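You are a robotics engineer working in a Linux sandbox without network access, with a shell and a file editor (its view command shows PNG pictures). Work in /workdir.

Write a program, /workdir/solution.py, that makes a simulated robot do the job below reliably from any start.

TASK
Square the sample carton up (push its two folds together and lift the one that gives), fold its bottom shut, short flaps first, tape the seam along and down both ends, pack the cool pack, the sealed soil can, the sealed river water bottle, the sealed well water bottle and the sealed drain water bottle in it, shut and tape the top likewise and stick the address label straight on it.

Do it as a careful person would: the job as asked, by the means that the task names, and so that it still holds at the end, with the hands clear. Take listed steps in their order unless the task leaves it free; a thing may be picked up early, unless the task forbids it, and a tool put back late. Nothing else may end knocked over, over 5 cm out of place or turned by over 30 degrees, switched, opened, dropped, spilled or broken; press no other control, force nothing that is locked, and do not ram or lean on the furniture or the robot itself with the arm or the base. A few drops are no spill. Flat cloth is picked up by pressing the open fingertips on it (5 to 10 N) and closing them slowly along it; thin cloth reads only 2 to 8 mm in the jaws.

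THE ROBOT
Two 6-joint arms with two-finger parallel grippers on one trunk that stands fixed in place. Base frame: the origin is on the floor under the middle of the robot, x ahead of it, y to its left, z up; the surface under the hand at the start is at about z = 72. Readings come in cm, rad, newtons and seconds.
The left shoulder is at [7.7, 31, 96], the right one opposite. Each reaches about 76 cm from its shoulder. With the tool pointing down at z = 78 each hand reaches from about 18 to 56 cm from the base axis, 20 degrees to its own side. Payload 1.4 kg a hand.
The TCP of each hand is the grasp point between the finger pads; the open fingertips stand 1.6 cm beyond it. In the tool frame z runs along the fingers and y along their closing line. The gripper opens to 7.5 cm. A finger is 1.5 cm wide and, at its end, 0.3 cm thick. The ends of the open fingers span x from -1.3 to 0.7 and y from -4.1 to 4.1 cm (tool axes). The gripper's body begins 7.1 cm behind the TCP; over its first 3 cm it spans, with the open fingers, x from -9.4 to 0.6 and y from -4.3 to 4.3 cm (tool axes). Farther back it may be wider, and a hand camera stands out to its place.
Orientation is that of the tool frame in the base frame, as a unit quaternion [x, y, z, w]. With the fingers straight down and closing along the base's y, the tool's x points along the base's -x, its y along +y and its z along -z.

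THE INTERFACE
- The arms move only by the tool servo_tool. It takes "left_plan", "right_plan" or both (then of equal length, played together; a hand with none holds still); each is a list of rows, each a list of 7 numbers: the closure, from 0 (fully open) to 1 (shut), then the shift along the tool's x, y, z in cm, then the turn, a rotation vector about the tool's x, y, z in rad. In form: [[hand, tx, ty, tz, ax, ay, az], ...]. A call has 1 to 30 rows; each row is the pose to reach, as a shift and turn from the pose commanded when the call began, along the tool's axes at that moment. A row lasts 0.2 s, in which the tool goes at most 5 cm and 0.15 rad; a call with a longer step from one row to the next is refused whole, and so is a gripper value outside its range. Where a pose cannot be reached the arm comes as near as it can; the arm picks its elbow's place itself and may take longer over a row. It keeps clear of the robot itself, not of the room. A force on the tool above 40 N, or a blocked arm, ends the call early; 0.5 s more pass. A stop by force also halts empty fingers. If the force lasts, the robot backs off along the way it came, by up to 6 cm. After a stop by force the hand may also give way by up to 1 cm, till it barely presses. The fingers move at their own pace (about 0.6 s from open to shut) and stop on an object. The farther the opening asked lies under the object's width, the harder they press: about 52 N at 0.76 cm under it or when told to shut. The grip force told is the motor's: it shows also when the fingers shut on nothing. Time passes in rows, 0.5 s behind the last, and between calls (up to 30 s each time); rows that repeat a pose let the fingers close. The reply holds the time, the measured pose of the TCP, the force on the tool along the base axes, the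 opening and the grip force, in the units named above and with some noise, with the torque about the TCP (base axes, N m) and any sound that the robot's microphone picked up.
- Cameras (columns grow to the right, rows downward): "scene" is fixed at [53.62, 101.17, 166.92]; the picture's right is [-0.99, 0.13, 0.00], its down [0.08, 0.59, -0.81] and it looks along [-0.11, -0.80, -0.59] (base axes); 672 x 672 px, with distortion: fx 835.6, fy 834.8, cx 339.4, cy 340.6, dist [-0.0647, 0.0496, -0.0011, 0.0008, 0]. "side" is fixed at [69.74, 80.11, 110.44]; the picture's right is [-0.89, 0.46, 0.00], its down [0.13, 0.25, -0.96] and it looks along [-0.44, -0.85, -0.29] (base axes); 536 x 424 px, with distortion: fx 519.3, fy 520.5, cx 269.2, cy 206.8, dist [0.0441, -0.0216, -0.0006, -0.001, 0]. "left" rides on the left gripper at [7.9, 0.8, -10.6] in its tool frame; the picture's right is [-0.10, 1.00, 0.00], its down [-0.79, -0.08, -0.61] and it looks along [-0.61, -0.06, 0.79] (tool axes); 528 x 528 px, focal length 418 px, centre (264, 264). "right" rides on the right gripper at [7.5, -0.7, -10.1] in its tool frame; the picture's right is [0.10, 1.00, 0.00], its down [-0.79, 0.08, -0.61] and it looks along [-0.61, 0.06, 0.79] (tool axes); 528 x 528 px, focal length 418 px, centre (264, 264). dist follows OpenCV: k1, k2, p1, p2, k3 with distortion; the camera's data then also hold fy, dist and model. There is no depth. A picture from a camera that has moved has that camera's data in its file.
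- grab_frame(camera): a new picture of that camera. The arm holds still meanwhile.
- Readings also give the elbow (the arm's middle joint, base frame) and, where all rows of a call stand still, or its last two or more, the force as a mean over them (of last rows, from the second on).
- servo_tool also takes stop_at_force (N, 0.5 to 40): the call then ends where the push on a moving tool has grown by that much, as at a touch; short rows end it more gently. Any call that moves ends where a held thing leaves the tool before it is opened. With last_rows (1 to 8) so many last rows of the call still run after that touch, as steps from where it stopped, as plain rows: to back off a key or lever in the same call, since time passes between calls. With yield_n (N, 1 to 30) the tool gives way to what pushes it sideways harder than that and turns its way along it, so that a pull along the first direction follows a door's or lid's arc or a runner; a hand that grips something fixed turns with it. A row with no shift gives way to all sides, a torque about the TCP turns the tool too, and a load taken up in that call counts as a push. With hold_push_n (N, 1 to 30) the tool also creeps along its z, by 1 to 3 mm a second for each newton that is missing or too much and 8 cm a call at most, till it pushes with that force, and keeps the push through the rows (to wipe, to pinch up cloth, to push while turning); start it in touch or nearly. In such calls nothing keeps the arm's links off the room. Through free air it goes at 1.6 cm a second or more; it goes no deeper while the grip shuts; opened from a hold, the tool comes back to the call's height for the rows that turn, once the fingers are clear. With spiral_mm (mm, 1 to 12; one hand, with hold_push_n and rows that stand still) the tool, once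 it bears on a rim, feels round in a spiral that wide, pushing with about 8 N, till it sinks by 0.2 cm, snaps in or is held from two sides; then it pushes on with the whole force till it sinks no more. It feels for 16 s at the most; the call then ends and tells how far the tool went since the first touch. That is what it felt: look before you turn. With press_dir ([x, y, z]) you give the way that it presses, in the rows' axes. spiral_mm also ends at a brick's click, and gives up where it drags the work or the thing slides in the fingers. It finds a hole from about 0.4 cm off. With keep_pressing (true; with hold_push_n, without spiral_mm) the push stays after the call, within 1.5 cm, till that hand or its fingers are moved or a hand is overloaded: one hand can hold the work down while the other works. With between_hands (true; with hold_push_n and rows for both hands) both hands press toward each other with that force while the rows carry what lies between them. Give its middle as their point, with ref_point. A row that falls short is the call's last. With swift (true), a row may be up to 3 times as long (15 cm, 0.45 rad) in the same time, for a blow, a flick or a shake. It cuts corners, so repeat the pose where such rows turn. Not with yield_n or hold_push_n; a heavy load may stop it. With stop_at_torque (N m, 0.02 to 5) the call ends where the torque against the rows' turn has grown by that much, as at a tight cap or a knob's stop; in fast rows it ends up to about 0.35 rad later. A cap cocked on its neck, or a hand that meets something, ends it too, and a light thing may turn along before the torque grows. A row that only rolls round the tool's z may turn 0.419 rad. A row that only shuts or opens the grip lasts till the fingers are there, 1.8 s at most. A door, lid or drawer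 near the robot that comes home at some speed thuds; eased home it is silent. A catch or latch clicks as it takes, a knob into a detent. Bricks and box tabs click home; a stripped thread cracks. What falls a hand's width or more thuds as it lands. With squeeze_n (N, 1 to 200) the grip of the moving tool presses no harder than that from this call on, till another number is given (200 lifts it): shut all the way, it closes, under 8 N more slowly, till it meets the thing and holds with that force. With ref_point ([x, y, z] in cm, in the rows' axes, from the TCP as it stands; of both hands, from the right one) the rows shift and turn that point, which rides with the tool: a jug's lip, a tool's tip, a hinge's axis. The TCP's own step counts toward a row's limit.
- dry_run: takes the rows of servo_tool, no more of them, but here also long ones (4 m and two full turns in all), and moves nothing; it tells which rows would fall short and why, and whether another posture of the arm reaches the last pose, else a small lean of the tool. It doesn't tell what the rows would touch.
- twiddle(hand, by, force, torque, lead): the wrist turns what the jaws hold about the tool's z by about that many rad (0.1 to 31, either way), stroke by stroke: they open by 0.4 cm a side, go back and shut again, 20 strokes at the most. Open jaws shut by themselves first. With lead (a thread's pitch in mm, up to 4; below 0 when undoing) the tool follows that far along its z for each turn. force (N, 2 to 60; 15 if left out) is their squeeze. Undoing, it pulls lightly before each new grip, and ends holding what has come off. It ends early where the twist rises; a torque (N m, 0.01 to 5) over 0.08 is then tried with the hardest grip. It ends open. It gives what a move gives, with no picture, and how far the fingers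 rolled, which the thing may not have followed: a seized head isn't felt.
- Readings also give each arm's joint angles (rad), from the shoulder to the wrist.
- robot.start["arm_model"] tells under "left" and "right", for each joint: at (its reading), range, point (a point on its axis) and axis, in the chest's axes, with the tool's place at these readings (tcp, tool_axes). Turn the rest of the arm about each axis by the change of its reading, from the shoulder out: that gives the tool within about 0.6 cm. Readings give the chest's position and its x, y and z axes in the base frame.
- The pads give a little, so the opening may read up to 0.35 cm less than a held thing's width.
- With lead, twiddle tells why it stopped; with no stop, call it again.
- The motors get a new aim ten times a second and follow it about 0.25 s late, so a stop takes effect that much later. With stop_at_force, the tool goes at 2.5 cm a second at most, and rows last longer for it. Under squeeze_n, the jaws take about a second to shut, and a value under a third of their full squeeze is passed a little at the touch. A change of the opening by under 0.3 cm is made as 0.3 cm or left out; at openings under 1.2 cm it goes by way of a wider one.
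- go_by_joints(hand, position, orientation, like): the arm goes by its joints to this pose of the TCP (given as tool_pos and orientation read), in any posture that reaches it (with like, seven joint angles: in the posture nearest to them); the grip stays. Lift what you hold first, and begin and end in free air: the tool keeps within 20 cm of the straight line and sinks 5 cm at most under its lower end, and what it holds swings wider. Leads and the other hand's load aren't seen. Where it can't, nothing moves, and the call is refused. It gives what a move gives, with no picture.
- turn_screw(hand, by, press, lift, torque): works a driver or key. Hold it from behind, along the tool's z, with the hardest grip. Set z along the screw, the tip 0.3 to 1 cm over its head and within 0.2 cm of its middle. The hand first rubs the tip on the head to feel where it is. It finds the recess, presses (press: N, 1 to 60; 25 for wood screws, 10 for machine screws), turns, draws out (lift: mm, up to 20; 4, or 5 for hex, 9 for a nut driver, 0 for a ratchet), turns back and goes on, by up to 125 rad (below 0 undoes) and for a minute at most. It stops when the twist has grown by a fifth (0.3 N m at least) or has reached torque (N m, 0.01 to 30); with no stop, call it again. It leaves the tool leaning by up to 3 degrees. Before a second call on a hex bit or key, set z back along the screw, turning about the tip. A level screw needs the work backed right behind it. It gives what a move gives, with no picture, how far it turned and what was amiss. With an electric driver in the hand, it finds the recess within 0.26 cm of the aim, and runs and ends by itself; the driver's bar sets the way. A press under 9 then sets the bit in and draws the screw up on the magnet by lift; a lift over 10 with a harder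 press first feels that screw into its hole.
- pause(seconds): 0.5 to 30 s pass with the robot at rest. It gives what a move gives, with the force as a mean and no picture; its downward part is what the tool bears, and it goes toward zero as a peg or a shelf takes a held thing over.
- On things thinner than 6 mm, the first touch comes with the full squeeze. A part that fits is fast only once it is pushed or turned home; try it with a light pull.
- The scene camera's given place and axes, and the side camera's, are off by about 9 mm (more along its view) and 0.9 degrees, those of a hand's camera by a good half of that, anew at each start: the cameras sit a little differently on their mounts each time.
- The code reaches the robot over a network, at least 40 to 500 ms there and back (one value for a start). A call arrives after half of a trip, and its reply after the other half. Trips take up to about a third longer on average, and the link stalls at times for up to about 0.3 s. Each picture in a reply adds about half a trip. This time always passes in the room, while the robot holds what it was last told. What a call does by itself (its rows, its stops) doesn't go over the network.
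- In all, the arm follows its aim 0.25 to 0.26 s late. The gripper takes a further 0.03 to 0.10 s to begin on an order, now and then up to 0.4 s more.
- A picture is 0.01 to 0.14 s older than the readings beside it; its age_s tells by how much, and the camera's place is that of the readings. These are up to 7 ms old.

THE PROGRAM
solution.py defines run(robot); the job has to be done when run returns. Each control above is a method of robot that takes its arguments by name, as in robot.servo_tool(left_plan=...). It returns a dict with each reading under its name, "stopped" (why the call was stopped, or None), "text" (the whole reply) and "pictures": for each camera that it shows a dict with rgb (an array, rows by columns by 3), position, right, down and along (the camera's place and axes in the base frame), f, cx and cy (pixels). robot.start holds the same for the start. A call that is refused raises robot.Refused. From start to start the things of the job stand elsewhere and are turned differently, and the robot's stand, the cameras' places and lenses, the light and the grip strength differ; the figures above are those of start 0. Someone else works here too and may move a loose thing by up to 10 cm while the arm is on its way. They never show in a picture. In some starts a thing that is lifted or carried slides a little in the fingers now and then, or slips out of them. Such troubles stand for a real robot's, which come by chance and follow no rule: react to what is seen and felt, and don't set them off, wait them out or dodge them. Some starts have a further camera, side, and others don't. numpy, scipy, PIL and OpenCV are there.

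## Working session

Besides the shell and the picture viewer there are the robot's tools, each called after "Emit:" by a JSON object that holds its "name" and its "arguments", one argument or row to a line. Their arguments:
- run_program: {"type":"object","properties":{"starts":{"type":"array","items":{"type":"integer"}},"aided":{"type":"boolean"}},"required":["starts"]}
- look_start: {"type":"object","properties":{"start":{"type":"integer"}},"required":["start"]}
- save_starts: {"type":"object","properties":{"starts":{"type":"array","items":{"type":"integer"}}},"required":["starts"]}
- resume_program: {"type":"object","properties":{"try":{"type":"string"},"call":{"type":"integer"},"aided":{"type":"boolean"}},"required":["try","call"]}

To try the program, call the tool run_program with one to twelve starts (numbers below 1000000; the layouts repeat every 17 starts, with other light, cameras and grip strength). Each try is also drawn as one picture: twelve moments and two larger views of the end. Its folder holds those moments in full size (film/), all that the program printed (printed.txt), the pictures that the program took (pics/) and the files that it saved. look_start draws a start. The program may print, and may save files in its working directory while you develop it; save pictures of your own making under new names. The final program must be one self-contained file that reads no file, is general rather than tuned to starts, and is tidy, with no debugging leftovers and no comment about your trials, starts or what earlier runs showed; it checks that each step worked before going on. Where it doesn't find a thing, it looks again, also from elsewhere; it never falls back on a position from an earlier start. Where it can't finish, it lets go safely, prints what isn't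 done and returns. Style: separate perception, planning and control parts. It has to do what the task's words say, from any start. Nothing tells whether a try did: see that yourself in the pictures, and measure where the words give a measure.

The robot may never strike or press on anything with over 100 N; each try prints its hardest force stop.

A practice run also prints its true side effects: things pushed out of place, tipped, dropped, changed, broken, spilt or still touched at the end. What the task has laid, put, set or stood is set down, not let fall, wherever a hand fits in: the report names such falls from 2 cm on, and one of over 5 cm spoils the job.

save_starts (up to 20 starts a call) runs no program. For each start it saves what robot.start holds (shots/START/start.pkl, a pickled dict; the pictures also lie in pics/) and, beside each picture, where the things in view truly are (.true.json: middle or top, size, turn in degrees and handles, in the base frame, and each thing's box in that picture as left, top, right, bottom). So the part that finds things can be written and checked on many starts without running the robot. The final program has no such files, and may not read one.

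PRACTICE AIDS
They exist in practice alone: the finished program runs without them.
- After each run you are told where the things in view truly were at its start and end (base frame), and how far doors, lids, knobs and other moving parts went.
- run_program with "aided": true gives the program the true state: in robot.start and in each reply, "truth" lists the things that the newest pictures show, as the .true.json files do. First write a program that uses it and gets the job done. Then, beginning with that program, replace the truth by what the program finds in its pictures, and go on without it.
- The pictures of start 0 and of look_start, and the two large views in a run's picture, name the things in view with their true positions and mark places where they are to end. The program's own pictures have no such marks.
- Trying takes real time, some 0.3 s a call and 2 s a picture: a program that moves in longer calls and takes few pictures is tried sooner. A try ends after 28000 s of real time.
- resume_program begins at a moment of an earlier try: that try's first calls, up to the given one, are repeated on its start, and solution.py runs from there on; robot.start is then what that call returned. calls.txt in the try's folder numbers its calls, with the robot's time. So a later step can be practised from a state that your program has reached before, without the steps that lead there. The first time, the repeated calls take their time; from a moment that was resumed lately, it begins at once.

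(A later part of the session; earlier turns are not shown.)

Emit:
{"name": "run_program", "arguments": {
  "starts": [2,4,7,14],
  "aided": true
}}

```text
start 2: the program ran to its end; ended at 1183 s after 517 calls; force stops 4, the hardest at 46 N; side effects: none; picture: runs/109_start2/film.png
truly, at the start (base frame, cm): sample carton middle [33.2, -16.5, 72.2], turned -104.0 degrees; cool pack middle [47.6, 2.4, 73.2], turned 16.0 degrees; sample carton inside top [28.9, -15.4, 80.3], turned -104.0 degrees; sealed soil can middle [67.9, 14.2, 73.6], turned -102.0 degrees; sealed river water bottle middle [54.5, -6.1, 75.8], turned -73.0 degrees; sealed well water bottle middle [54.8, 12.8, 75.8], turned 154.0 degrees; sealed drain water bottle middle [60.1, -13.7, 75.8], turned -106.0 degrees; address label middle [67.8, -4.5, 79.5], turned -141.0 degrees; sample carton left wall middle [34.1, -13.1, 72.8], turned to 2.0 degrees (shut 90.0, open 0.0); sample carton left top flap middle [42.6, -15.2, 72.8], turned to 0.0 degrees (shut 90.0, open 0.0); sample carton front top flap middle [42.1, -18.7, 72.2], turned to 0.0 degrees (shut 90.0, open 0.0); sample carton left bottom flap middle [25.6, -10.9, 72.8], turned to 0.0 degrees (shut 90.0, open 0.0); sample carton front bottom flap middle [24.4, -14.2, 72.2], turned to 0.0 degrees (shut 90.0, open 0.0); sample carton back wall middle [29.3, -32.0, 73.1], turned to 178.0 degrees (shut 90.0, open 0.0); sample carton back top flap middle [38.1, -34.2, 73.1], turned to 0.0 degrees (shut 90.0, open 0.0); sample carton back bottom flap middle [20.4, -29.7, 73.1], turned to 0.0 degrees (shut 90.0, open 0.0)
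truly, at the end (base frame, cm): sample carton middle [35.7, -16.7, 85.1], turned -51.0 degrees; cool pack middle [60.1, -31.8, 73.2], turned 41.0 degrees; sample carton inside top [42.0, -11.5, 89.6], turned -51.0 degrees; sealed soil can middle [67.9, 14.2, 73.6], turned -102.0 degrees; sealed river water bottle middle [64.0, 1.9, 75.8], turned -101.0 degrees; sealed well water bottle middle [54.8, 12.8, 75.8], turned 154.0 degrees; sealed drain water bottle middle [62.5, -13.4, 75.8], turned -111.0 degrees; address label middle [67.8, -4.5, 79.5], turned -141.0 degrees; carton leaflet middle [38.9, -65.3, 85.3], turned -131.0 degrees; sample carton right bottom flap middle [47.1, -17.5, 89.8], turned to 90.0 degrees (shut 90.0, open 0.0); red tape gun middle [14.8, -55.5, 74.9], turned -2.0 degrees; sample carton right wall middle [49.6, -20.8, 85.1], turned to 87.6 degrees (shut 90.0, open 0.0); sample carton front bottom flap middle [38.8, -14.1, 90.2], turned to 90.3 degrees (shut 90.0, open 0.0)
truly, parts that move: sample carton left wall turns from 90 (shut) to 0 (open) degrees: 2 at the start, 2 to 127 on the way, 87.6 at the end; sample carton left top flap turns from 90 (shut) to 0 (open) degrees: 0 at the start, -2.3 to 0.3 on the way, -0.8 at the end; sample carton front top flap turns from 90 (shut) to 0 (open) degrees: 0 at the start, 0 to 2.9 on the way, 0.8 at the end; sample carton left bottom flap turns from 90 (shut) to 0 (open) degrees: 0 at the start, 0 to 133.9 on the way, 90 at the end; sample carton front bottom flap turns from 90 (shut) to 0 (open) degrees: 0 at the start, -2.5 to 90.3 on the way, 90.3 at the end; sample carton back wall turns from 90 (shut) to 0 (open) degrees: 178 at the start, 53 to 178 on the way, 92.4 at the end; sample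 carton back top flap turns from 90 (shut) to 0 (open) degrees: 0 at the start, 0 to 1.8 on the way, 1.5 at the end; sample carton back bottom flap turns from 90 (shut) to 0 (open) degrees: 0 at the start, -6.9 to 90.3 on the way, 90.2 at the end

start 4: the program ran to its end; ended at 2102 s after 792 calls; force stops 1, the hardest at 45 N; side effects: none; picture: runs/109_start4/film.png
truly, at the start (base frame, cm): sample carton middle [32.4, -5.6, 72.2], turned -122.0 degrees; cool pack middle [50.1, 14.2, 73.2], turned -134.0 degrees; sample carton inside top [28.6, -3.3, 80.3], turned -122.0 degrees; sealed soil can middle [57.4, -2.0, 73.6], turned 33.0 degrees; sealed river water bottle middle [61.7, -16.3, 75.8], turned -38.0 degrees; sealed well water bottle middle [52.5, 6.5, 75.8], turned -76.0 degrees; sealed drain water bottle middle [45.9, 20.4, 75.8], turned -93.0 degrees; address label middle [69.2, -2.7, 79.5], turned -128.0 degrees; carton leaflet middle [31.1, -64.2, 85.3], turned -134.0 degrees; sample carton left bottom flap middle [26.8, 2.0, 72.8], turned to 0.0 degrees (shut 90.0, open 0.0); sample carton left wall middle [34.2, -2.7, 72.8], turned to 2.0 degrees (shut 90.0, open 0.0); sample carton front bottom flap middle [24.6, -0.8, 72.2], turned to 0.0 degrees (shut 90.0, open 0.0); red tape gun middle [8.2, -47.2, 74.9], turned -35.0 degrees; sample carton left top flap middle [41.6, -7.3, 72.8], turned to 0.0 degrees (shut 90.0, open 0.0); sample carton right top flap middle [29.4, -26.8, 72.5], turned to -0.0 degrees (shut 90.0, open 0.0); sample carton back top flap middle [31.6, -24.0, 73.1], turned to 0.0 degrees (shut 90.0, open 0.0)
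truly, at the end (base frame, cm): sample carton middle [50.9, -15.0, 77.2], turned -61.0 degrees; cool pack middle [43.5, -18.4, 73.9], turned 119.0 degrees; sample carton inside top [43.7, -19.0, 72.8], turned -61.0 degrees; sealed soil can middle [43.6, -19.3, 76.7], turned 71.0 degrees; sealed river water bottle middle [38.7, -10.9, 76.5], turned 83.0 degrees; sealed well water bottle middle [47.6, -27.2, 76.5], turned -176.0 degrees; sealed drain water bottle middle [38.5, -21.7, 76.1], turned 137.0 degrees; address label middle [69.2, -2.7, 79.5], turned -128.0 degrees; carton leaflet middle [31.1, -64.2, 85.3], turned -134.0 degrees; sample carton right top flap middle [47.4, -25.6, 81.9], turned to 89.8 degrees (shut 90.0, open 0.0); sample carton back top flap middle [40.1, -21.0, 82.3], turned to 90.1 degrees (shut 90.0, open 0.0)
truly, parts that move: sample carton left bottom flap turns from 90 (shut) to 0 (open) degrees: 0 at the start, 0 to 114.8 on the way, 89.7 at the end; sample carton left wall turns from 90 (shut) to 0 (open) degrees: 2 at the start, 2 to 120.2 on the way, 89.9 at the end; sample carton front bottom flap turns from 90 (shut) to 0 (open) degrees: 0 at the start, -4.8 to 90.3 on the way, 90 at the end; sample carton left top flap turns from 90 (shut) to 0 (open) degrees: 0 at the start, -1.3 to 107.6 on the way, 89.8 at the end; sample carton right top flap turns from 90 (shut) to 0 (open) degrees: -0 at the start, -0.6 to 104 on the way, 89.8 at the end; sample carton back top flap turns from 90 (shut) to 0 (open) degrees: 0 at the start, -2.4 to 90.3 on the way, 90.1 at the end; sample carton back wall turns from 90 (shut) to 0 (open) degrees: 178 at the start, 59.8 to 178 on the way, 90.1 at the end; sample carton back bottom flap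 turns from 90 (shut) to 0 (open) degrees: 0 at the start, -6.7 to 90.3 on the way, 90 at the end

start 7: the program ran to its end; ended at 887 s after 364 calls; force stops 0; side effects: none; picture: runs/109_start7/film.png
truly, at the start (base frame, cm): sample carton middle [36.3, 14.1, 72.2], turned -70.0 degrees; cool pack middle [31.0, 35.9, 73.2], turned -28.0 degrees; sample carton inside top [32.1, 12.6, 80.3], turned -70.0 degrees; sealed soil can middle [43.6, 46.7, 73.6], turned -84.0 degrees; sealed river water bottle middle [56.0, 19.3, 75.8], turned 133.0 degrees; sealed well water bottle middle [48.2, 33.5, 75.8], turned 167.0 degrees; sealed drain water bottle middle [55.4, 54.7, 75.8], turned 44.0 degrees; address label middle [58.8, 42.0, 79.5], turned -82.0 degrees; red tape gun middle [44.2, -27.6, 74.9], turned 10.0 degrees; sample carton right bottom flap middle [34.6, -7.2, 72.5], turned to -0.0 degrees (shut 90.0, open 0.0); sample carton back bottom flap middle [33.1, -4.0, 73.1], turned to 0.0 degrees (shut 90.0, open 0.0); sample carton right wall middle [42.9, -4.3, 72.5], turned to 2.0 degrees (shut 90.0, open 0.0); sample carton back wall middle [41.7, -1.0, 73.1], turned to 178.0 degrees (shut 90.0, open 0.0)
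truly, at the end (base frame, cm): sample carton middle [58.5, 2.0, 77.2], turned -57.0 degrees; cool pack middle [31.0, 35.9, 73.2], turned -28.0 degrees; sealed soil can middle [43.6, 46.7, 73.6], turned -84.0 degrees; sealed river water bottle middle [59.5, 21.7, 75.8], turned 133.0 degrees; sealed well water bottle middle [48.2, 33.5, 75.8], turned 167.0 degrees; sealed drain water bottle middle [55.4, 54.7, 75.8], turned 44.0 degrees; address label middle [58.8, 42.0, 79.5], turned -82.0 degrees; red tape gun middle [44.7, -36.6, 74.9], turned 39.0 degrees
truly, parts that move: sample carton right bottom flap turns from 90 (shut) to 0 (open) degrees: -0 at the start, -0.5 to 112.5 on the way, 89.9 at the end; sample carton back bottom flap turns from 90 (shut) to 0 (open) degrees: 0 at the start, -2.1 to 90.3 on the way, 90 at the end; sample carton right wall turns from 90 (shut) to 0 (open) degrees: 2 at the start, 2 to 115.6 on the way, 88.2 at the end; sample carton back wall turns from 90 (shut) to 0 (open) degrees: 178 at the start, 64.4 to 178 on the way, 91.8 at the end; sample carton left top flap turns from 90 (shut) to 0 (open) degrees: 0 at the start, -0.8 to 0 on the way, -0.6 at the end; sample carton front top flap turns from 90 (shut) to 0 (open) degrees: 0 at the start, -0.7 to 4.4 on the way, 0.1 at the end; sample carton left wall turns from 90 (shut) to 0 (open) degrees: 2 at the start, 2 to 115.6 on the way, 88.2 at the end; sample carton left bottom flap turns from 90 (shut) to 0 (open) degrees: 0 at the start, 0 to 139.1 on the way, 89.9 at the end

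start 14: the program ran to its end; ended at 1277 s after 482 calls; force stops 1, the hardest at 40 N; side effects: none; picture: runs/109_start14/film.png
truly, at the start (base frame, cm): sample carton middle [40.2, -4.4, 72.2], turned -128.0 degrees; cool pack middle [51.7, 11.2, 73.2], turned -14.0 degrees; sample carton inside top [36.7, -1.7, 80.3], turned -128.0 degrees; sealed soil can middle [66.8, 9.0, 73.6], turned 129.0 degrees; sealed river water bottle middle [61.5, 3.1, 75.8], turned -127.0 degrees; sealed well water bottle middle [69.4, 21.5, 75.8], turned 56.0 degrees; sealed drain water bottle middle [60.2, 20.8, 75.8], turned -73.0 degrees; address label middle [67.0, -9.7, 79.5], turned -141.0 degrees; sample carton back wall middle [30.3, -17.0, 73.1], turned to 178.0 degrees (shut 90.0, open 0.0); sample carton back bottom flap middle [23.1, -11.4, 73.1], turned to 0.0 degrees (shut 90.0, open 0.0); sample carton back top flap middle [37.5, -22.7, 73.1], turned to 0.0 degrees (shut 90.0, open 0.0); sample carton front bottom flap middle [33.0, 1.2, 72.2], turned to 0.0 degrees (shut 90.0, open 0.0); sample carton left wall middle [42.3, -1.7, 72.8], turned to 2.0 degrees (shut 90.0, open 0.0); sample carton left bottom flap middle [35.4, 3.7, 72.8], turned to 0.0 degrees (shut 90.0, open 0.0); sample carton front top flap middle [47.4, -10.1, 72.2], turned to 0.0 degrees (shut 90.0, open 0.0); sample carton left top flap middle [49.2, -7.1, 72.8], turned to 0.0 degrees (shut 90.0, open 0.0)
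truly, at the end (base frame, cm): sample carton middle [30.2, -7.5, 85.1], turned -56.0 degrees; cool pack middle [71.0, -30.0, 73.2], turned 0.0 degrees; sample carton inside top [37.0, -2.9, 89.6], turned -56.0 degrees; sealed soil can middle [66.8, 9.0, 73.6], turned 129.0 degrees; sealed river water bottle middle [67.0, 2.0, 73.9], turned -102.0 degrees; sealed well water bottle middle [69.4, 21.5, 75.8], turned 56.0 degrees; sealed drain water bottle middle [60.2, 20.8, 75.8], turned -73.0 degrees; address label middle [67.0, -9.7, 79.5], turned -141.0 degrees; carton leaflet middle [46.8, -56.1, 85.3], turned -133.0 degrees; red tape gun middle [12.9, -51.0, 74.9], turned -8.0 degrees
truly, parts that move: sample carton back wall turns from 90 (shut) to 0 (open) degrees: 178 at the start, 60.9 to 178 on the way, 90.6 at the end; sample carton back bottom flap turns from 90 (shut) to 0 (open) degrees: 0 at the start, -3.5 to 90.3 on the way, 51.3 at the end; sample carton back top flap turns from 90 (shut) to 0 (open) degrees: 0 at the start, -0.1 to 2.4 on the way, 1.1 at the end; sample carton front bottom flap turns from 90 (shut) to 0 (open) degrees: 0 at the start, -4.8 to 90.3 on the way, 53 at the end; sample carton left wall turns from 90 (shut) to 0 (open) degrees: 2 at the start, 2 to 119.1 on the way, 89.4 at the end; sample carton left bottom flap turns from 90 (shut) to 0 (open) degrees: 0 at the start, 0 to 145.5 on the way, 87.8 at the end; sample carton front top flap turns from 90 (shut) to 0 (open) degrees: 0 at the start, -1.8 to 3.8 on the way, 0.1 at the end; sample carton left top flap turns from 90 (shut) to 0 (open) degrees: 0 at the start, 0 to 0 on the way, 0 at the end
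```

```bash
cd /workdir; dev/summ 109
```

```text
--- 109_start14: 1@43 2@86 3@123 4@153 5@269 6@297 6@469 end@482 
Setback while trying to stand it up: the flap is not in the fingers
MOVED river water bottle 0.5208333134651184 [9.  4.3 0. ]
Setback while trying to fold the short bottom flaps: the river water bottle is not to be seen
Setback while trying to fold the short bottom flaps: a pose is out of reach
Setback while trying to tape the bottom: stopped in row 8 (right hand): the force on the tool passed its limit at 40 N (the readings are from after th
MOVED tape gun 0.3333333134651184 [-0.  2. -8.]
Setback while trying to tape the bottom: the tape does not take
Setback while trying to tape the bottom: the roller did not get over the edge
MOVED tape gun 0.2768518328666687 [-0.4  1.6 -4. ]
Setback while trying to tape the bottom: the roller has left the seam
== checkpoint 469 6 tape the bottom FAILED cpu=8 t=1233
Not done: tape the bottom; turn the box over; pack the samples; fold the short top flaps; fold the long top flaps; tape the top; take the label; stick
--- 109_start2: 1@44 2@138 3@176 4@190 5@258 6@305 6@511 end@517 
Setback while trying to make room: stopped in row 1 (right hand): the force on the tool passed its limit at 40 N (the readings are from after the stop
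Setback while trying to make room: stopped in row 2 (right hand): the force on the tool passed its limit at 40 N (the readings are from after the stop
Setback while trying to fold the long bottom flaps: stopped in row 14 (right hand): the force on the tool passed its limit at 46 N (the readings are f
Setback while trying to tape the bottom: the tape does not take
Setback while trying to tape the bottom: the roller has left the seam
Setback while trying to tape the bottom: the roller has left the seam
Setback while trying to tape the bottom: stopped in row 8 (right hand): the force on the tool passed its limit at 40 N (the readings are from after th
== checkpoint 511 6 tape the bottom FAILED cpu=11 t=1174
Not done: tape the bottom; turn the box over; pack the samples; fold the short top flaps; fold the long top flaps; tape the top; take the label; stick
--- 109_start4: 1@47 2@121 3@158 4@190 5@239 6@266 7@330 8@361 9@507 10@542 11@570 11@774 end@792 
Trying again: stopped in row 7 (left hand): the held thing left the tool; the commanded pose is now the measured one
Setback while trying to stand it up: the flap is not in the fingers
Setback while trying to tape the top: stopped in row 8 (right hand): the force on the tool passed its limit at 45 N (the readings are from after the s
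Setback while trying to tape the top: the tape does not take
Setback while trying to tape the top: the tape does not take
Setback while trying to tape the top: the tape does not take
== checkpoint 774 11 tape the top FAILED cpu=13 t=2044
Not done: tape the top; take the label; stick the label on; put the tape gun back
--- 109_start7: 1@44 2@74 3@112 4@144 5@192 6@221 7@279 7@358 end@364 
Setback while trying to stand it up: the flap is not in the fingers
Setback while trying to turn the box over: the carton does not stand
Setback while trying to turn the box over: the flap is not in the fingers
Setback while trying to turn the box over: the flap is not in the fingers
Setback while trying to turn the box over: the flap is not in the fingers
== checkpoint 358 7 turn the box over FAILED cpu=5 t=876
Not done: turn the box over; pack the samples; fold the short top flaps; fold the long top flaps; tape the top; take the label; stick the label on; pu
```

```bash
cd /workdir; cat src/n_tape.py src/g_gun.py
```

```text
class Taper(Folder):
    """Handling the tape gun, and taping a seam."""

    ROLL_FORCE, HANDOVER_FORCE = 6.0, 10.0
    taped = False                        # a whole strip is laid, and not yet inspected

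    def grasp_gun(self, hold):
        hands, gun = self.hands, self.world.gun
        self.travel(RIGHT, on_gun(gun.place, hold).raised(6.5))
        gun.place = self.confirm(gun, RIGHT)
        grip = on_gun(gun.place, hold)
        hands.move(1.0, right=[grip.raised(4), grip])
        hands.settle(RIGHT)
        hands.grip(RIGHT, 0)
        if abs(hold.gap - 2.2 - hands.gap(RIGHT)) > 0.5:
            raise Setback('the tape gun is not in the fingers')
        return grip.opened(0)

    def release_gun(self, hold, place):
        self.world.gun.place = place
        self.hands.grip(RIGHT, hold.gap)
        self.hands.move(1.5, right=on_gun(place, hold).raised(7))

    def shift_gun(self, goals, merits):
        hold, path = plan_gun_shift(self.world, self.arms[RIGHT], goals, merits)
        self.grasp_gun(hold)
        self.hands.move(0.8, 3, right=[on_gun(place, hold).opened(0) for place in path])
        self.release_gun(hold, path[-1])
        self.find(self.world.gun, [RIGHT])

    def stage_gun(self):
        """Slide the gun to where the hand can take it as taping needs it. Returns whether it lies there."""
        world, arm = self.world, self.arms[RIGHT]
        self.find(world.gun, [RIGHT])
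        world.gun_home = world.gun_home or world.gun.place
        for attempt in range(4):
            ready = room_to_lift(arm, [world.gun.place], world.solids(world.gun))[0] > 0.6
            if ready and (attempt or self.work or off_work([world.gun.place]) > 24):
                return True
            goals = staging_places(world, arm)
            if not goals:
                break
            self.shift_gun(*goals)
        return False

    def return_gun(self):
        """Slide the gun back to its own place."""
        world = self.world
        self.find(world.gun, [RIGHT])
        goals = places_about(world.gun_home, 2, 1, np.arange(-12, 13, 6))
        for limit in (0.45, 0.65, 0.75):
            if misplacement(world.gun.place, world.gun_home) > limit:
                self.shift_gun(goals, -3 * np.array([misplacement(goal, world.gun_home) for goal in goals]))
        if misplacement(world.gun.place, world.gun_home) > 0.9:
            raise Setback('the tape gun is not back in its place')

    def take_gun(self):
        grip = self.grasp_gun(GUN_GRIP)
        self.hands.loads[RIGHT] = HELD_GUN
        self.hands.move(1.0, right=[grip.raised(height) for height in (0.5, 13)])

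    def lay_gun(self):
        hands, place = self.hands, self.world.gun.place
        grip = on_gun(place, GUN_GRIP).opened(0)
        self.travel(RIGHT, grip.raised(13), without=(self.world.gun,))
        hands.move(1.2, right=grip.raised(2.5))
        hands.move(CREEP, right=[grip, grip.raised(-0.3).pushing(-HELD_GUN.weight * Z, at=HELD_GUN.centre)])
        hands.loads[RIGHT] = Load()
        hands.targets[RIGHT] = hands.targets[RIGHT].slack()
        self.release_gun(GUN_GRIP, place)

    def roll(self, *stops, speed=0.45):
        """Lead the roller through (u, height, force) stops. Returns its true u and height."""
        hands, box = self.hands, self.world.carton
        hands.move(speed, 2.5, right=[roller_at(box, *stop) for stop in stops])
        u, v, height = box.place.local(hands.pose(RIGHT).point(HELD_ROLLER))
        if abs(v) > 1.8 or np.hypot(u - stops[-1][0], height - box.top - stops[-1][1]) > 4.5:
            raise Setback('the roller has left the seam')
        return u, height - box.top

    def check_tape(self):
        """Since the last check the tape has to have been heard coming off its roll, and not tearing."""
        good, self.hands.sounds = self.hands.heard('rip') and not self.hands.heard('snap'), ''
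        if not good:
            raise Setback('the tape does not take')

    def roll_up_right_end(self):
        """Start the strip on the right wall and bring it over the edge. Returns the roller's height on the top."""
        force = self.ROLL_FORCE
        wall, _ = self.roll((ROLLER_U, -TAPE_DOWN, ZERO), (ROLLER_U, -TAPE_DOWN, -force * X), speed=CREEP)
        if abs(wall - ROLLER_U) > 2:
            raise Setback('the carton gave way to the roller')
        self.hands.sounds = ''
        self.roll((wall, -1.0, -force * X), (wall, -0.2, -force / 2 * X))
        self.check_tape()
        for height in np.arange(0.8, 3.5, 0.5):
            if self.roll((wall, height, -force / 2.5 * X))[0] < wall - 1.5:
                return self.roll((wall - 2.2, height, ZERO), (wall - 2.2, ROLLER_RADIUS, -force * Z))[1]
        raise Setback('the roller did not get over the edge')

    def roll_down_left_end(self, top):
        """Bring the strip over the left edge and down the wall, and tip the gun till its blade cuts."""
        force = self.ROLL_FORCE
        for u in np.arange(-END_U + 1, -END_U - 4, -0.6):
            if self.roll((u, top, -force * Z))[1] < top - 0.7:
                break
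        wall, _ = self.roll((-ROLLER_U, -1, force / 2 * X), (-ROLLER_U, -1, force * X))
        wall, _ = self.roll((wall, -TAPE_DOWN, force * X))
        self.check_tape()
        for lean in np.arange(END_LEAN - 8, CUT_LEAN - 7, -4):
            self.roll((wall, -TAPE_DOWN, force * X, lean))
            if self.hands.heard('snap'):
                return self.roll((wall, -TAPE_DOWN, ZERO, lean), (wall - 3, -TAPE_DOWN, ZERO, lean), speed=1)
        raise Setback('the tape was not cut')

    def tape_seam(self):
        """With the flaps held shut: run the tape up the right end, along the seam and down the left end."""
        hands, box, press = self.hands, self.world.carton, -self.ROLL_FORCE * Z
        holder = hands.targets[LEFT].slack()
        above, pin = self.way(PIN_DOWN, box, other=taping_spheres(self.arms[RIGHT], box))
        self.travel(RIGHT, roller_at(box, ROLLER_U + 4, -TAPE_DOWN), without=(self.world.gun,))
        top = self.roll_up_right_end()
        self.roll((HANDOVER_U + 3, top, press - 0.7 * X), (HANDOVER_U, top, -self.HANDOVER_FORCE * Z - 0.7 * X))
        self.check_tape()
        hands.move(1.2, left=[holder, holder.raised(4), above, pin.raised(1.5)])
        hands.move(CREEP, left=[pin, pin.pushing(-3 * Z)])
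        if hands.lag(LEFT)[2] < -1.2:
            raise Setback('the carton is not under the finger')
        hands.bear_down(LEFT, hold_force(box))
        self.roll((HANDOVER_U - 2, top, press), (-4, top, press), speed=0.7)
        _, top = self.roll((-END_U + 2, top, press), speed=0.7)
        self.check_tape()
        self.roll_down_left_end(top)
        hands.move(1.2, left=[pin, above, above.raised(5)])
        self.park(LEFT)
        hands.move(1.5, right=hands.targets[RIGHT].raised(TAPE_DOWN + 5))

    def seal(self):
        """Shut the long flaps and tape them; then see that they stay shut by themselves."""
        if not self.taped:
            if not self.stage_gun():
                raise Setback('the tape gun cannot be taken')
            self.shut_longs()
            self.find_box(2, 2, (RIGHT,))
            self.take_gun()
            self.tape_seam()
            self.taped = True
            self.lay_gun()
        self.park(*HANDS)
        shut = self.world.carton.at(angles=[90] * 4)
        box = self.find_box(2, 5, or_else=[shut, shut.at(angles=[87, 48, 87, 48])])
        self.taped = False
        if min(box.angles[FAR_SIDE], box.angles[NEAR_SIDE]) < 80:
            raise Setback('the tape does not hold')
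        self.world.carton = box.at(angles=[90] * 4)


# ---- shifting the tape gun

WORK_AREA = np.array([45, -8, TABLE_Z])


def room_at_gun(arm, hold, places, solids, lifts=(0, 6), **conditions):
    """The room for the hand that holds the gun at these places, and over them."""
    rots = np.array([place.rot for place in places])
    pos = np.array([place.origin for place in places]) + rots @ (hold.pos + GUN_MID * Z)
    return np.min([ease(arm, pos + lift * Z, rots @ hold.rot, hold.gap, solids, **conditions) for lift in lifts], 0)


def room_to_lift(arm, places, solids):
    """The room for taking the gun as it is held for taping."""
    return np.minimum(room_at_gun(arm, GUN_GRIP, places, solids, (0,)),
                      room_at_gun(arm, GUN_GRIP, places, solids, (4, 9, 14), held=HELD_GUN.spheres))


def gun_spheres(places):
    return np.array([place.world(GUN_SPHERES[:, :3] + GUN_MID * Z) for place in places])


def gun_fits(world, places):
    """Whether the gun may lie at these places: on the table, and no nearer to anything than it is."""
    rooms = clearance(gun_spheres([world.gun.place, *places]), GUN_SPHERES[:, 3], world.solids(world.gun))
    plate = np.array([place.world([[-3, -2, 0], [-3, 2, 0], [12, -4, 0], [4, 4, 0]]) for place in places])
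    return (rooms[1:] > min(1.8, rooms[0] - 0.2)) & (world.table.inset(plate).min(-1) > 0)


def off_work(places):
    return norm(gun_spheres(places) - WORK_AREA).min(-1)


def misplacement(place, home):
    """1 where a thing begins to be out of place."""
    return max(place.distance(home) / 5, abs(wrap(place.yaw - home.yaw)) / 30)


def places_about(place, reach, step, turns):
    shifts = np.arange(-reach, reach + 1, step)
    return [place.moved(*change) for change in grid(shifts, shifts, turns)]


def plan_gun_shift(world, arm, goals, merits):
    """The hold and the places through which to slide the gun to the best of the goals.

    Where no single hold goes all the way, the path ends at a place from which another one does.
    """
    start, solids, order = world.gun.place, world.solids(world.gun), np.argsort(-merits)[:150]
    paths = [[start.toward(goals[index], share) for share in np.linspace(0, 1, 5)] for index in order]
    stops = [place for path in paths for place in path]
    merits = np.where(gun_fits(world, stops).reshape(-1, 5).all(1), merits[order], -np.inf)
    rooms = np.array([room_at_gun(arm, hold, stops, solids).reshape(-1, 5) for hold in GUN_HOLDS])
    onward = np.minimum.accumulate(rooms[..., ::-1], -1)[..., ::-1].max(0)
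    rooms = np.minimum(np.minimum.accumulate(rooms, -1), onward)
    total = np.where(rooms > -0.8, merits[:, None] + np.minimum(rooms, 2) - [np.inf, 1.8, 1.7, 1.6, 0], -np.inf)
    total -= np.linspace(0, 0.4, len(GUN_HOLDS))[:, None, None]
    if total.max() == -np.inf:
        raise Setback('no way to shift the tape gun')
    hold, path, last = np.unravel_index(total.argmax(), total.shape)
    return GUN_HOLDS[hold], paths[path][:last + 1]


def staging_places(world, arm):
    """Places near its own, and off the work area, where the gun can be taken for taping; and their merits."""
    places = places_about(world.gun_home, 18, 2, np.arange(-75, 76, 7.5))
    places = [place for place, fits in zip(places, gun_fits(world, places)) if fits]
    rooms = room_to_lift(arm, places, world.solids(world.gun))
    places, rooms = [place for place, room in zip(places, rooms) if room > 1], rooms[rooms > 1]
    if not places:
        return None
    misplaced = np.array([misplacement(place, world.gun_home) for place in places])
    return places, np.minimum(rooms, 2.6) + np.minimum(off_work(places), 30) / 4 - misplaced
```

```bash
cd /workdir; awk '/checkpoint 305/,/checkpoint 511/' runs/109_start2/log.txt | grep -v "^#[^|]*travel\|^#[^|]*look_at\|^#[^|]*park" | cut -c1-200 | head -75
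```

```text
== checkpoint 305 6 fold the long bottom flaps  cpu=1 t=634
   find tape gun [ 11.3 -56.2 357.2] err [0.2 0.2 0.2] [0.66, 0.62]
#311 approach:2256 L 42,-12,102 e-0.5,0.0,-0.2 a1 g5.6 
#312 approach:2256 L 42,-12,102 e-0.1,0.0,0.0 a0 g5.6 
#313 approach:2256 R 37,-25,101 e0.4,0.3,-0.6 a2 g0.0 
#314 approach:2256 R 37,-25,101 e0.5,-0.1,-0.3 a1 g0.0 
#318 shut_longs:2856 L 42,-12,97 e0.0,-0.2,0.2 a0 g5.6 | R 37,-25,96 e0.8,-0.2,-0.4 a2 g0.0 
#319 shut_longs:2858 L 37,-14,91 e-0.1,-1.2,0.4 a2 g5.6 F-0,-0,-7 | R 41,-23,91 e0.9,0.0,-0.1 a2 g0.0 F0,0,-7 
   T [33.8, -23.6, 85.1] yaw -53 tilt 90 | Bb=90 Fb=90
#320 bear_down:731 L 37,-14,91 e-0.1,-1.2,0.5 a2 g5.6 F0,0,-14 
#321 shut_longs:2860 R 39,-29,96 e0.6,-0.3,-0.4 a2 g0.0 
   box  [ 40.4 -19.1 -53.7  88.6  90.   89.8  90.   90. ] err [-0.1 -0.2 -0.7  1.   0.  -0.5  0.  -0.3] (np.float64(1.1307420494699647), 2)
#326 grasp_gun:2872 R 7,-58,79 e0.5,1.1,-2.1 a2 g4.4 
#327 grasp_gun:2872 R 7,-58,79 e0.0,0.0,-0.7 a0 g4.4 
#330 grasp_gun:2875 R 7,-57,73 e-0.2,-0.0,-0.3 a0 g4.4 
#331 grasp_gun:2877 R 7,-57,73 e-0.1,0.1,-0.3 a0 g2.2 
#332 take_gun:2923 R 7,-57,86 e-0.1,0.3,-0.5 a1 g2.2 | roller 25.2,-37.5,-3.0 
#333 tape_seam:2984 R 43,-51,104 e-0.0,0.1,-1.6 a2 g2.2 | roller 17.1,-14.1,-3.9 
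#334 tape_seam:2984 R 52,-32,104 e0.0,0.1,-0.6 a2 g2.2 | roller 16.7,0.5,-5.9 
#335 tape_seam:2984 R 52,-32,104 e0.3,-0.2,-0.0 a1 g2.2 | roller 17.7,0.4,-5.2 
#336 roll:2938 R 50,-28,104 e0.2,0.1,0.1 a1 g2.2 F-4,5,0 | roller 13.0,0.6,-5.2 
#337 roll:2938 R 50,-28,109 e0.0,-0.0,-0.1 a1 g2.2 F-2,2,0 | roller 12.8,0.3,-0.3  heard: rip, rip
#338 roll:2938 R 50,-28,110 e-0.2,0.3,-0.2 a1 g2.2 F-1,2,0 | roller 12.4,0.3,0.6 
#339 roll:2938 R 50,-28,111 e-0.5,0.5,-0.2 a2 g2.2 F-1,2,0 | roller 11.7,0.1,1.1 
#340 roll:2938 R 50,-28,111 e-0.8,0.8,-0.6 a4 g2.2 F-1,2,0 | roller 10.8,-0.1,1.2 
#341 roll:2938 R 49,-27,111 e0.1,-0.3,-0.1 a1 g2.2 F0,0,-6 | roller 11.3,0.1,1.1  heard: rip
#342 roll:2938 R 44,-21,111 e0.4,-0.4,0.3 a3 g2.2 F-0,1,-10 | roller 4.8,0.5,1.4  heard: rip, rip
#343 tape_seam:2988 L 42,-11,92 e-0.2,-0.3,0.1 a0 g0.0 
#344 tape_seam:2989 L 42,-11,90 e-0.2,-0.6,0.7 a2 g0.0 F0,0,-3 
#345 bear_down:731 L 42,-11,90 e-0.1,-0.6,0.9 a2 g0.0 F0,0,-16 
#346 roll:2938 R 33,-6,103 e0.8,0.1,0.2 a4 g2.2 F0,0,-6 | roller 0.6,0.3,0.9  heard: rip
#347 roll:2938 R 29,-0,99 e0.8,0.7,-0.1 a1 g2.2 F0,0,-6 | roller -4.1,0.9,1.0 
#348 roll:2938 R 26,4,99 e0.7,0.9,0.2 a2 g2.2 F0,0,-6 | roller -10.3,1.1,1.1  heard: snap
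Setback while trying to tape the bottom: the tape does not take
#350 let_go:3182 L 42,-11,90 e-0.3,-0.6,0.6 a3 g0.0 | R 26,4,99 e0.7,0.9,0.3 a2 g2.2 | roller -10.1,0.9,1.5 
#351 withdraw:2270 R 26,4,99 e0.8,0.9,0.3 a2 g2.2 | roller -10.1,0.9,1.5 
#352 withdraw:2270 R 26,4,105 e0.7,0.4,0.7 a2 g2.2 | roller -9.8,0.6,7.8 
#353 withdraw:2262 L 42,-11,90 e-0.7,-0.7,1.1 a5 g1.6 
#354 withdraw:2270 L 43,-7,92 e-0.5,-0.4,-0.6 a2 g1.6 
   T [34.3, -20.9, 85.1] yaw -54 tilt 90 |
#355 withdraw:2270 L 43,-7,98 e-0.3,-0.3,-0.6 a2 g1.6 
#357 lay_gun:2928 R 46,-45,106 e0.0,-0.2,-1.2 a2 g2.2 | roller 20.2,-13.4,-4.8 
#358 lay_gun:2928 R 7,-57,86 e0.3,1.0,-2.1 a2 g2.2 | roller 25.0,-37.1,-4.5 
#359 lay_gun:2928 R 7,-57,86 e0.1,0.3,-0.7 a0 g2.2 | roller 25.2,-37.3,-3.1 
#360 lay_gun:2929 R 7,-57,75 e0.2,0.0,-1.0 a1 g2.2 | roller 25.3,-37.2,-13.9 
#361 lay_gun:2930 R 7,-57,72 e1.1,0.2,-0.0 a3 g2.2 F0,0,-4 | roller 25.7,-36.5,-14.7 
#362 release_gun:2884 R 7,-57,72 e1.2,1.1,0.1 a4 g4.3 
#363 release_gun:2885 R 7,-57,80 e0.5,0.1,-0.9 a1 g4.4 
   box  [ 41.2 -16.6 -54.8  88.4  86.   91.1 219.4  94.4] err [  0.1  -0.3  -0.8   0.6  -3.9   0.9 129.5   4.2] (np.float64(0.7081632653061225), 2)
   find tape gun [ 13.  -55.8 358.2] err [0.3 0.3 0.2] [0.61, 0.66]
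#373 approach:2256 L 39,-12,99 e-0.7,-0.2,-0.3 a2 g5.6 
#374 approach:2256 L 39,-12,99 e-0.2,-0.1,-0.0 a1 g5.6 
#375 approach:2256 R 41,-21,98 e0.2,0.4,-0.4 a1 g0.0 
#376 approach:2256 R 41,-21,98 e0.6,0.2,-0.1 a1 g0.0 
#380 shut_longs:2856 L 39,-12,94 e-0.2,-0.1,0.1 a1 g5.6 | R 41,-21,93 e0.8,0.2,-0.1 a2 g0.0 
#381 shut_longs:2858 L 37,-12,91 e-0.2,-0.1,0.3 a0 g5.6 F-0,-0,-7 | R 41,-20,91 e0.9,0.2,-0.1 a1 g0.0 F0,0,-7 
#382 bear_down:731 L 37,-12,91 e-0.2,-0.2,0.5 a0 g5.6 F0,0,-16 
#383 shut_longs:2860 R 41,-26,96 e0.4,-0.1,-0.3 a1 g0.0 
   box  [ 41.2 -16.6 -54.4  89.6  90.   90.   90.   90.2] err [ 0.1 -0.2 -0.4  1.8  0.  -0.2  0.  -0.1] (np.float64(0.9155405405405406), 2)
#387 grasp_gun:2872 R 23,-48,94 e0.5,0.9,-1.2 a4 g4.4 
#388 grasp_gun:2872 R 8,-57,79 e1.3,1.4,-1.6 a4 g4.4 
#389 grasp_gun:2872 R 8,-57,79 e0.6,1.1,-2.1 a2 g4.4 
#390 grasp_gun:2872 R 8,-57,79 e-0.1,-0.0,-0.7 a1 g4.4 
#393 grasp_gun:2875 R 8,-57,73 e-0.1,-0.1,-0.3 a1 g4.4 
#394 grasp_gun:2877 R 8,-57,73 e-0.1,-0.2,-0.3 a1 g2.2 
#395 take_gun:2923 R 8,-57,86 e-0.0,0.3,-0.5 a1 g2.2 | roller 28.1,-37.8,-3.0 
#396 tape_seam:2984 R 46,-46,100 e0.2,0.1,-1.1 a2 g2.2 | roller 16.9,-12.4,-8.2 
#397 tape_seam:2984 R 53,-29,104 e0.1,0.1,-0.8 a2 g2.2 | roller 16.9,0.6,-6.1 
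#398 tape_seam:2984 R 53,-29,104 e0.3,-0.1,-0.0 a2 g2.2 | roller 17.6,0.7,-5.3 
#399 roll:2938 R 51,-26,104 e0.2,0.3,0.2 a1 g2.2 F-3,5,0 | roller 13.0,0.7,-5.0  heard: rip
#400 roll:2938 R 50,-26,109 e0.0,0.1,0.1 a1 g2.2 F-2,2,0 | roller 12.7,0.4,-0.1  heard: rip
#401 roll:2938 R 50,-26,110 e-0.6,0.8,0.1 a3 g2.2 F-1,2,0 | roller 11.3,0.3,0.9 
#402 roll:2938 R 49,-24,111 e-0.1,-0.4,-0.3 a1 g2.2 F0,0,-6 | roller 11.1,-0.3,0.9  heard: rip
#403 roll:2938 R 45,-18,110 e0.2,-0.4,0.2 a2 g2.2 F-0,1,-10 | roller 4.6,0.2,1.1  heard: rip, rip
#404 tape_seam:2988 L 43,-10,92 e0.0,-0.3,-0.2 a0 g0.0 
```

```bash
cd /workdir; grep -n "^# ----" src/f_motions.py; sed -n '/^# ---- tap/,/^# ---- turn/p' src/f_motions.py
```

```text
1:# ---- the hands' motions
```

```bash
cd /workdir; ls runs/109_start2/pics | awk -F_ '{printf "%s ", $0}' | tr ' ' '\n' | tail -32 | tr '\n' ' '; cat dev/mont.py
```

```text
480_scene.json 480_scene.png 481_left.json 481_left.png 482_right.json 482_right.png 487_scene.json 487_scene.png 489_right.json 489_right.png 493_scene.json 493_scene.png 494_right.json 494_right.png 518_scene.json 518_scene.png 535_scene.json 535_scene.png 537_right.json 537_right.png 538_scene.json 538_scene.png 539_scene.json 539_scene.png 541_right.json 541_right.png 544_scene.json 544_scene.png 545_right.json 545_right.png 547_scene.json 547_scene.png import sys,glob,cv2,numpy as np,os
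# usage: mont.py run cols size patterns...
def mont(files,cols,size,out='/workdir/tmp/z.png'):
    ims=[]
    for f in files:
        im=cv2.imread(f) if isinstance(f,str) else f
        sc=size/max(im.shape[:2]); im=cv2.resize(im,None,fx=sc,fy=sc,interpolation=cv2.INTER_AREA if sc<1 else cv2.INTER_CUBIC)
        o=np.zeros((size,size,3),np.uint8); o[:im.shape[0],:im.shape[1]]=im[:size,:size]
        if isinstance(f,str): cv2.putText(o,os.path.basename(f)[:-4],(4,16),0,.55,(0,255,255),2)
        ims.append(o)
    while len(ims)%cols: ims.append(ims[0]*0)
    cv2.imwrite(out,np.vstack([np.hstack(ims[i:i+cols]) for i in range(0,len(ims),cols)]))
if __name__=='__main__':
    run=sorted(glob.glob(f'/workdir/runs/{sys.argv[1]}*'))[-1]; fs=[]
    for p in sys.argv[4:] or ['*']:
        fs+=[f for f in sorted(glob.glob(f'{run}/pics/{p}*.png')) if '000_' not in f or p.startswith('000')]
    print(run,len(fs)); mont(fs,int(sys.argv[2]),int(sys.argv[3]))
```

```bash
cd /workdir; grep -n "^def \|^[A-Z_, ]* = " src/f_motions.py | cut -c1-150; awk '/^END_U|^ROLLER_U|^TAPE_DOWN/{p=1} /^def before_swing|^def after_swing|^def swing/{p=0} p' src/f_motions.py | head -70
```

```text
3:HOME = Place()
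4:PAD = np.array([0.0, 0.0, 0.8])          # between the pads, near the fingertips
39:def finger(side, gap):
46:def stop_fold(flat, dip, head):
51:def fold_arc(flat, angle, radius):
55:def prising(flat, angle, rot):
62:def lift_fold(flat, dip, head):
68:STOP_FOLD = Motion(LEFT, stop_fold, (46, 52, 60), (15, 0, 30, 42, -20, -35), awkward=lambda dip, head: dip > 55)
69:LIFT_FOLD = Motion(RIGHT, lift_fold, (46, 52, 60), (15, 0, 30, 42, 55, 68), awkward=lambda dip, head: max(dip, head) > 54)
73:FORK_DEPTH = 3.8
76:def raised_flap(box, tilt, dip, skew, roll):
86:def hanging_tilt(box):
91:def fork_flap(box, dip, skew, roll):
99:def lying_like(box):
105:def carry_stages(lying, standing):
113:def carry_tube(lying, standing, skew, roll):
119:def raise_box(boxes, dip, skew, roll):
124:FORK_STYLES = (35, 48, 60), (0, 25, -25), (90, -90)
125:FORK_FLAP = {hand: Motion(hand, fork_flap, *FORK_STYLES) for hand in HANDS}
126:RAISE_BOX = {hand: Motion(hand, raise_box, *FORK_STYLES) for hand in HANDS}
130:END = {LEFT: LEFT_END, RIGHT: RIGHT_END}
131:OUTWARD = {LEFT: -1, RIGHT: 1}
132:TUBE_SHEAR = 52                          # about where the squared tube comes to rest when it is let go
133:PINCH_HOVER = 5.5
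136:def pinch_end(box, hand):
143:def in_fork(box, angle):
150:def leave_fork(box):
154:def hold_square(hand):
162:def on_short_flap(box, hand, angle, head, roll, radius=6.2):
169:def fold_short(hand):
173:def back_wall(hand):
182:HOLD_SQUARE = {hand: Motion(hand, hold_square(hand)) for hand in HANDS}
183:FOLD_SHORT = {hand: Motion(hand, fold_short(hand), (0, 20, 40, 55, 70), (0, 30, -30, 60, -60)) for hand in HANDS}
184:BACK_WALL = {hand: Motion(hand, back_wall(hand), (0, 25, 50, 70), (28, 40, 55), (0, 60, -60)) for hand in HANDS}
186:SKI = np.array([-4.95, 0, -1.2])         # the middle of the fingers' slanted edge
189:def ski(box, head, lean):
195:def on_long_flap(box, side, angle, dip=10, inward=2.5):
202:def long_fold(box):
207:def roll_long(side):
212:def over_long_flap(box, side, angle, head, dip):
223:def shut_long(side):
227:SKI_ON = Motion(RIGHT, ski, (0, 180), (0, 8, 15))
228:ROLL_LONG = {side: Motion(LEFT, roll_long(side), (12, 20, 28)) for side in (FAR_SIDE, NEAR_SIDE)}
229:SHUT_LONG = {LEFT: Motion(LEFT, shut_long(FAR_SIDE), (0,), (55, 48, 40)),
233:def reach_in(box):
239:REACH_IN = Motion(RIGHT, reach_in)
243:GUN_GRIP = Target([-5.2, -1.7, -0.6], aim(0, 75, 180), 4.4)         # in the gun's frame
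244:HANDLE_WIDTH, BLADE_WAY = 2.2, 137
246:GUN_HOLDS = [Target(GUN_GRIP.pos, aim(head, dip, roll), HANDLE_WIDTH + 2.2)
250:TAPE_DOWN = 5.2
251:START_LEAN, EDGE_LEAN, END_LEAN, CUT_LEAN = 10, 78, 54, 34
252:END_U = HALF_LENGTH + BOARD / 2
253:ROLLER_U = END_U + ROLLER_RADIUS
254:HANDOVER_U = 3.5                         # from here on the tape holds the flaps
257:def in_hand(grip, points):
261:HELD_ROLLER = in_hand(GUN_GRIP, ROLLER)
262:HELD_GUN = Load(4.0, in_hand(GUN_GRIP, 2.5 * X), np.c_[in_hand(GUN_GRIP, GUN_SPHERES[:, :3]), GUN_SPHERES[:, 3]])
265:def on_gun(place, hold):
269:def roller_at(box, u, height, force=ZERO, lean=None):
278:def tape_seam(box):
284:def taping_spheres(arm, box):
293:def pin_down(box, u, head, dip, roll):
297:TAPE_SEAM = Motion(RIGHT, tape_seam)
298:PIN_DOWN = Motion(LEFT, pin_down, (-4.5, -6, -7.5), (-50, -35, -20), (35, 26), (-40, 0, -80))
303:SWING = (-4.0, 11.85), (0.0, 17.7), (1.2, 12.35)                    # the fingertips' way, as (v, height)
306:def after_swing(place):
310:def pivot(place, hand, v, height, head, dip, roll):
316:def turn_over(hand):
321:def swing_of(box):
326:TURN_OVER = {hand: Motion(hand, turn_over(hand), (0, 20, 35, 50, 65), (22, 30, 45, 55), (0, 30, 60, 90, -60))
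331:LABEL_FREE = 9.8                         # how far the label reaches beyond the fingertips
332:LABEL_V = 3.5                            # its place beside the seam
335:def on_label(along, point, dip, skew, roll):
339:def peel_label(feeder, dip, skew, roll):
345:def laying_label(box, angle, skew, roll):
351:def lay_label(box, skew, roll):
356:def label_load(skew, roll):
362:def dab_label(box, head, dip, roll):
366:LABEL_HOLDS = list(itertools.product((0, 15, -15, 30, -30), (-90, 90)))
367:DAB_LABEL = Motion(RIGHT, dab_label, (135, 110, 160, 85), (62, 72, 50), (0, 45, -45))
TAPE_DOWN = 5.2
START_LEAN, EDGE_LEAN, END_LEAN, CUT_LEAN = 10, 78, 54, 34
END_U = HALF_LENGTH + BOARD / 2
ROLLER_U = END_U + ROLLER_RADIUS
HANDOVER_U = 3.5                         # from here on the tape holds the flaps


def in_hand(grip, points):
    return (points - grip.pos) @ grip.rot


HELD_ROLLER = in_hand(GUN_GRIP, ROLLER)
HELD_GUN = Load(4.0, in_hand(GUN_GRIP, 2.5 * X), np.c_[in_hand(GUN_GRIP, GUN_SPHERES[:, :3]), GUN_SPHERES[:, 3]])


def on_gun(place, hold):
    return Target(place.world(hold.pos + GUN_MID * Z), place.rot @ hold.rot, hold.gap)


def roller_at(box, u, height, force=ZERO, lean=None):
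    """The hand when the roller's middle is here, over the seam; the handle leans the way it goes."""
    if lean is None:
        lean = np.interp(u, (-4, HANDOVER_U), (np.interp(height, (-TAPE_DOWN, 0), (END_LEAN, EDGE_LEAN)), START_LEAN))
    axes = box.place.rot @ np.array([sin(lean) * X - cos(lean) * Z, cos(lean) * X + sin(lean) * Z, -Y]).T
    target = Target.tip(box.place.at(u, 0, box.top + height), axes @ GUN_GRIP.rot, 0, HELD_ROLLER)
    return target.pushing(box.place.rot @ force, at=HELD_ROLLER)


def tape_seam(box):
    return [roller_at(box, *stop) for stop in (
        (ROLLER_U + 3, -TAPE_DOWN), (ROLLER_U, 4), (HANDOVER_U, 1), (-2, 1), (-7, 1), (-ROLLER_U, 1),
        (-ROLLER_U, -2), (-ROLLER_U, -TAPE_DOWN), (-ROLLER_U - 1, -TAPE_DOWN, ZERO, CUT_LEAN))]


def taping_spheres(arm, box):
    """The right arm and the gun on their way beyond the handover."""
    way = tape_seam(box)[2:]
    pos, rot = np.array([target.pos for target in way]), np.array([target.rot for target in way])
    gun = pos[:, None] + HELD_GUN.spheres[:, :3] @ np.swapaxes(rot, -1, -2)
    centres = np.concatenate([arm.spheres(arm.solve(pos, rot)[0], HANDLE_WIDTH), gun], 1)
    return centres.reshape(-1, 3), np.tile(np.r_[WIDE_RADII, HELD_GUN.spheres[:, 3]], len(way))


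def pin_down(box, u, head, dip, roll):
    return [Target.tip(box.place.at(u, 5.8, box.top + height), box.place.aim(head, dip, roll), 0) for height in (4, 0)]


TAPE_SEAM = Motion(RIGHT, tape_seam)
PIN_DOWN = Motion(LEFT, pin_down, (-4.5, -6, -7.5), (-50, -35, -20), (35, 26), (-40, 0, -80))

# Turning over. The box is taken between a fingertip on each end wall, beside its centre of mass, and swings onto
# its far wall. From there it is raised by a flap.

SWING = (-4.0, 11.85), (0.0, 17.7), (1.2, 12.35)                    # the fingertips' way, as (v, height)
```

```bash
cd /workdir; ls runs/109_start2/pics/*.png | xargs -n1 basename | awk -F_ '$1>340 && $1<420' | tr '\n' ' '; head -3 runs/109_start2/calls.txt; sed -n '346,352p' runs/109_start2/calls.txt | cut -c1-200
```

```text
345_scene.png 346_left.png 347_right.png 352_scene.png 355_right.png 358_scene.png 359_right.png 380_scene.png 397_scene.png 400_right.png 401_scene.png 402_scene.png 404_right.png 409_scene.png 410_left.png 411_right.png 416_scene.png 418_right.png 1 5.4 s servo_tool
2 5.5 s grab_frame
3 10.4 s servo_tool
346 740.0 s servo_tool
347 743.2 s servo_tool
348 745.8 s servo_tool
349 745.9 s grab_frame
350 750.0 s servo_tool
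351 751.0 s servo_tool
352 753.0 s servo_tool
```

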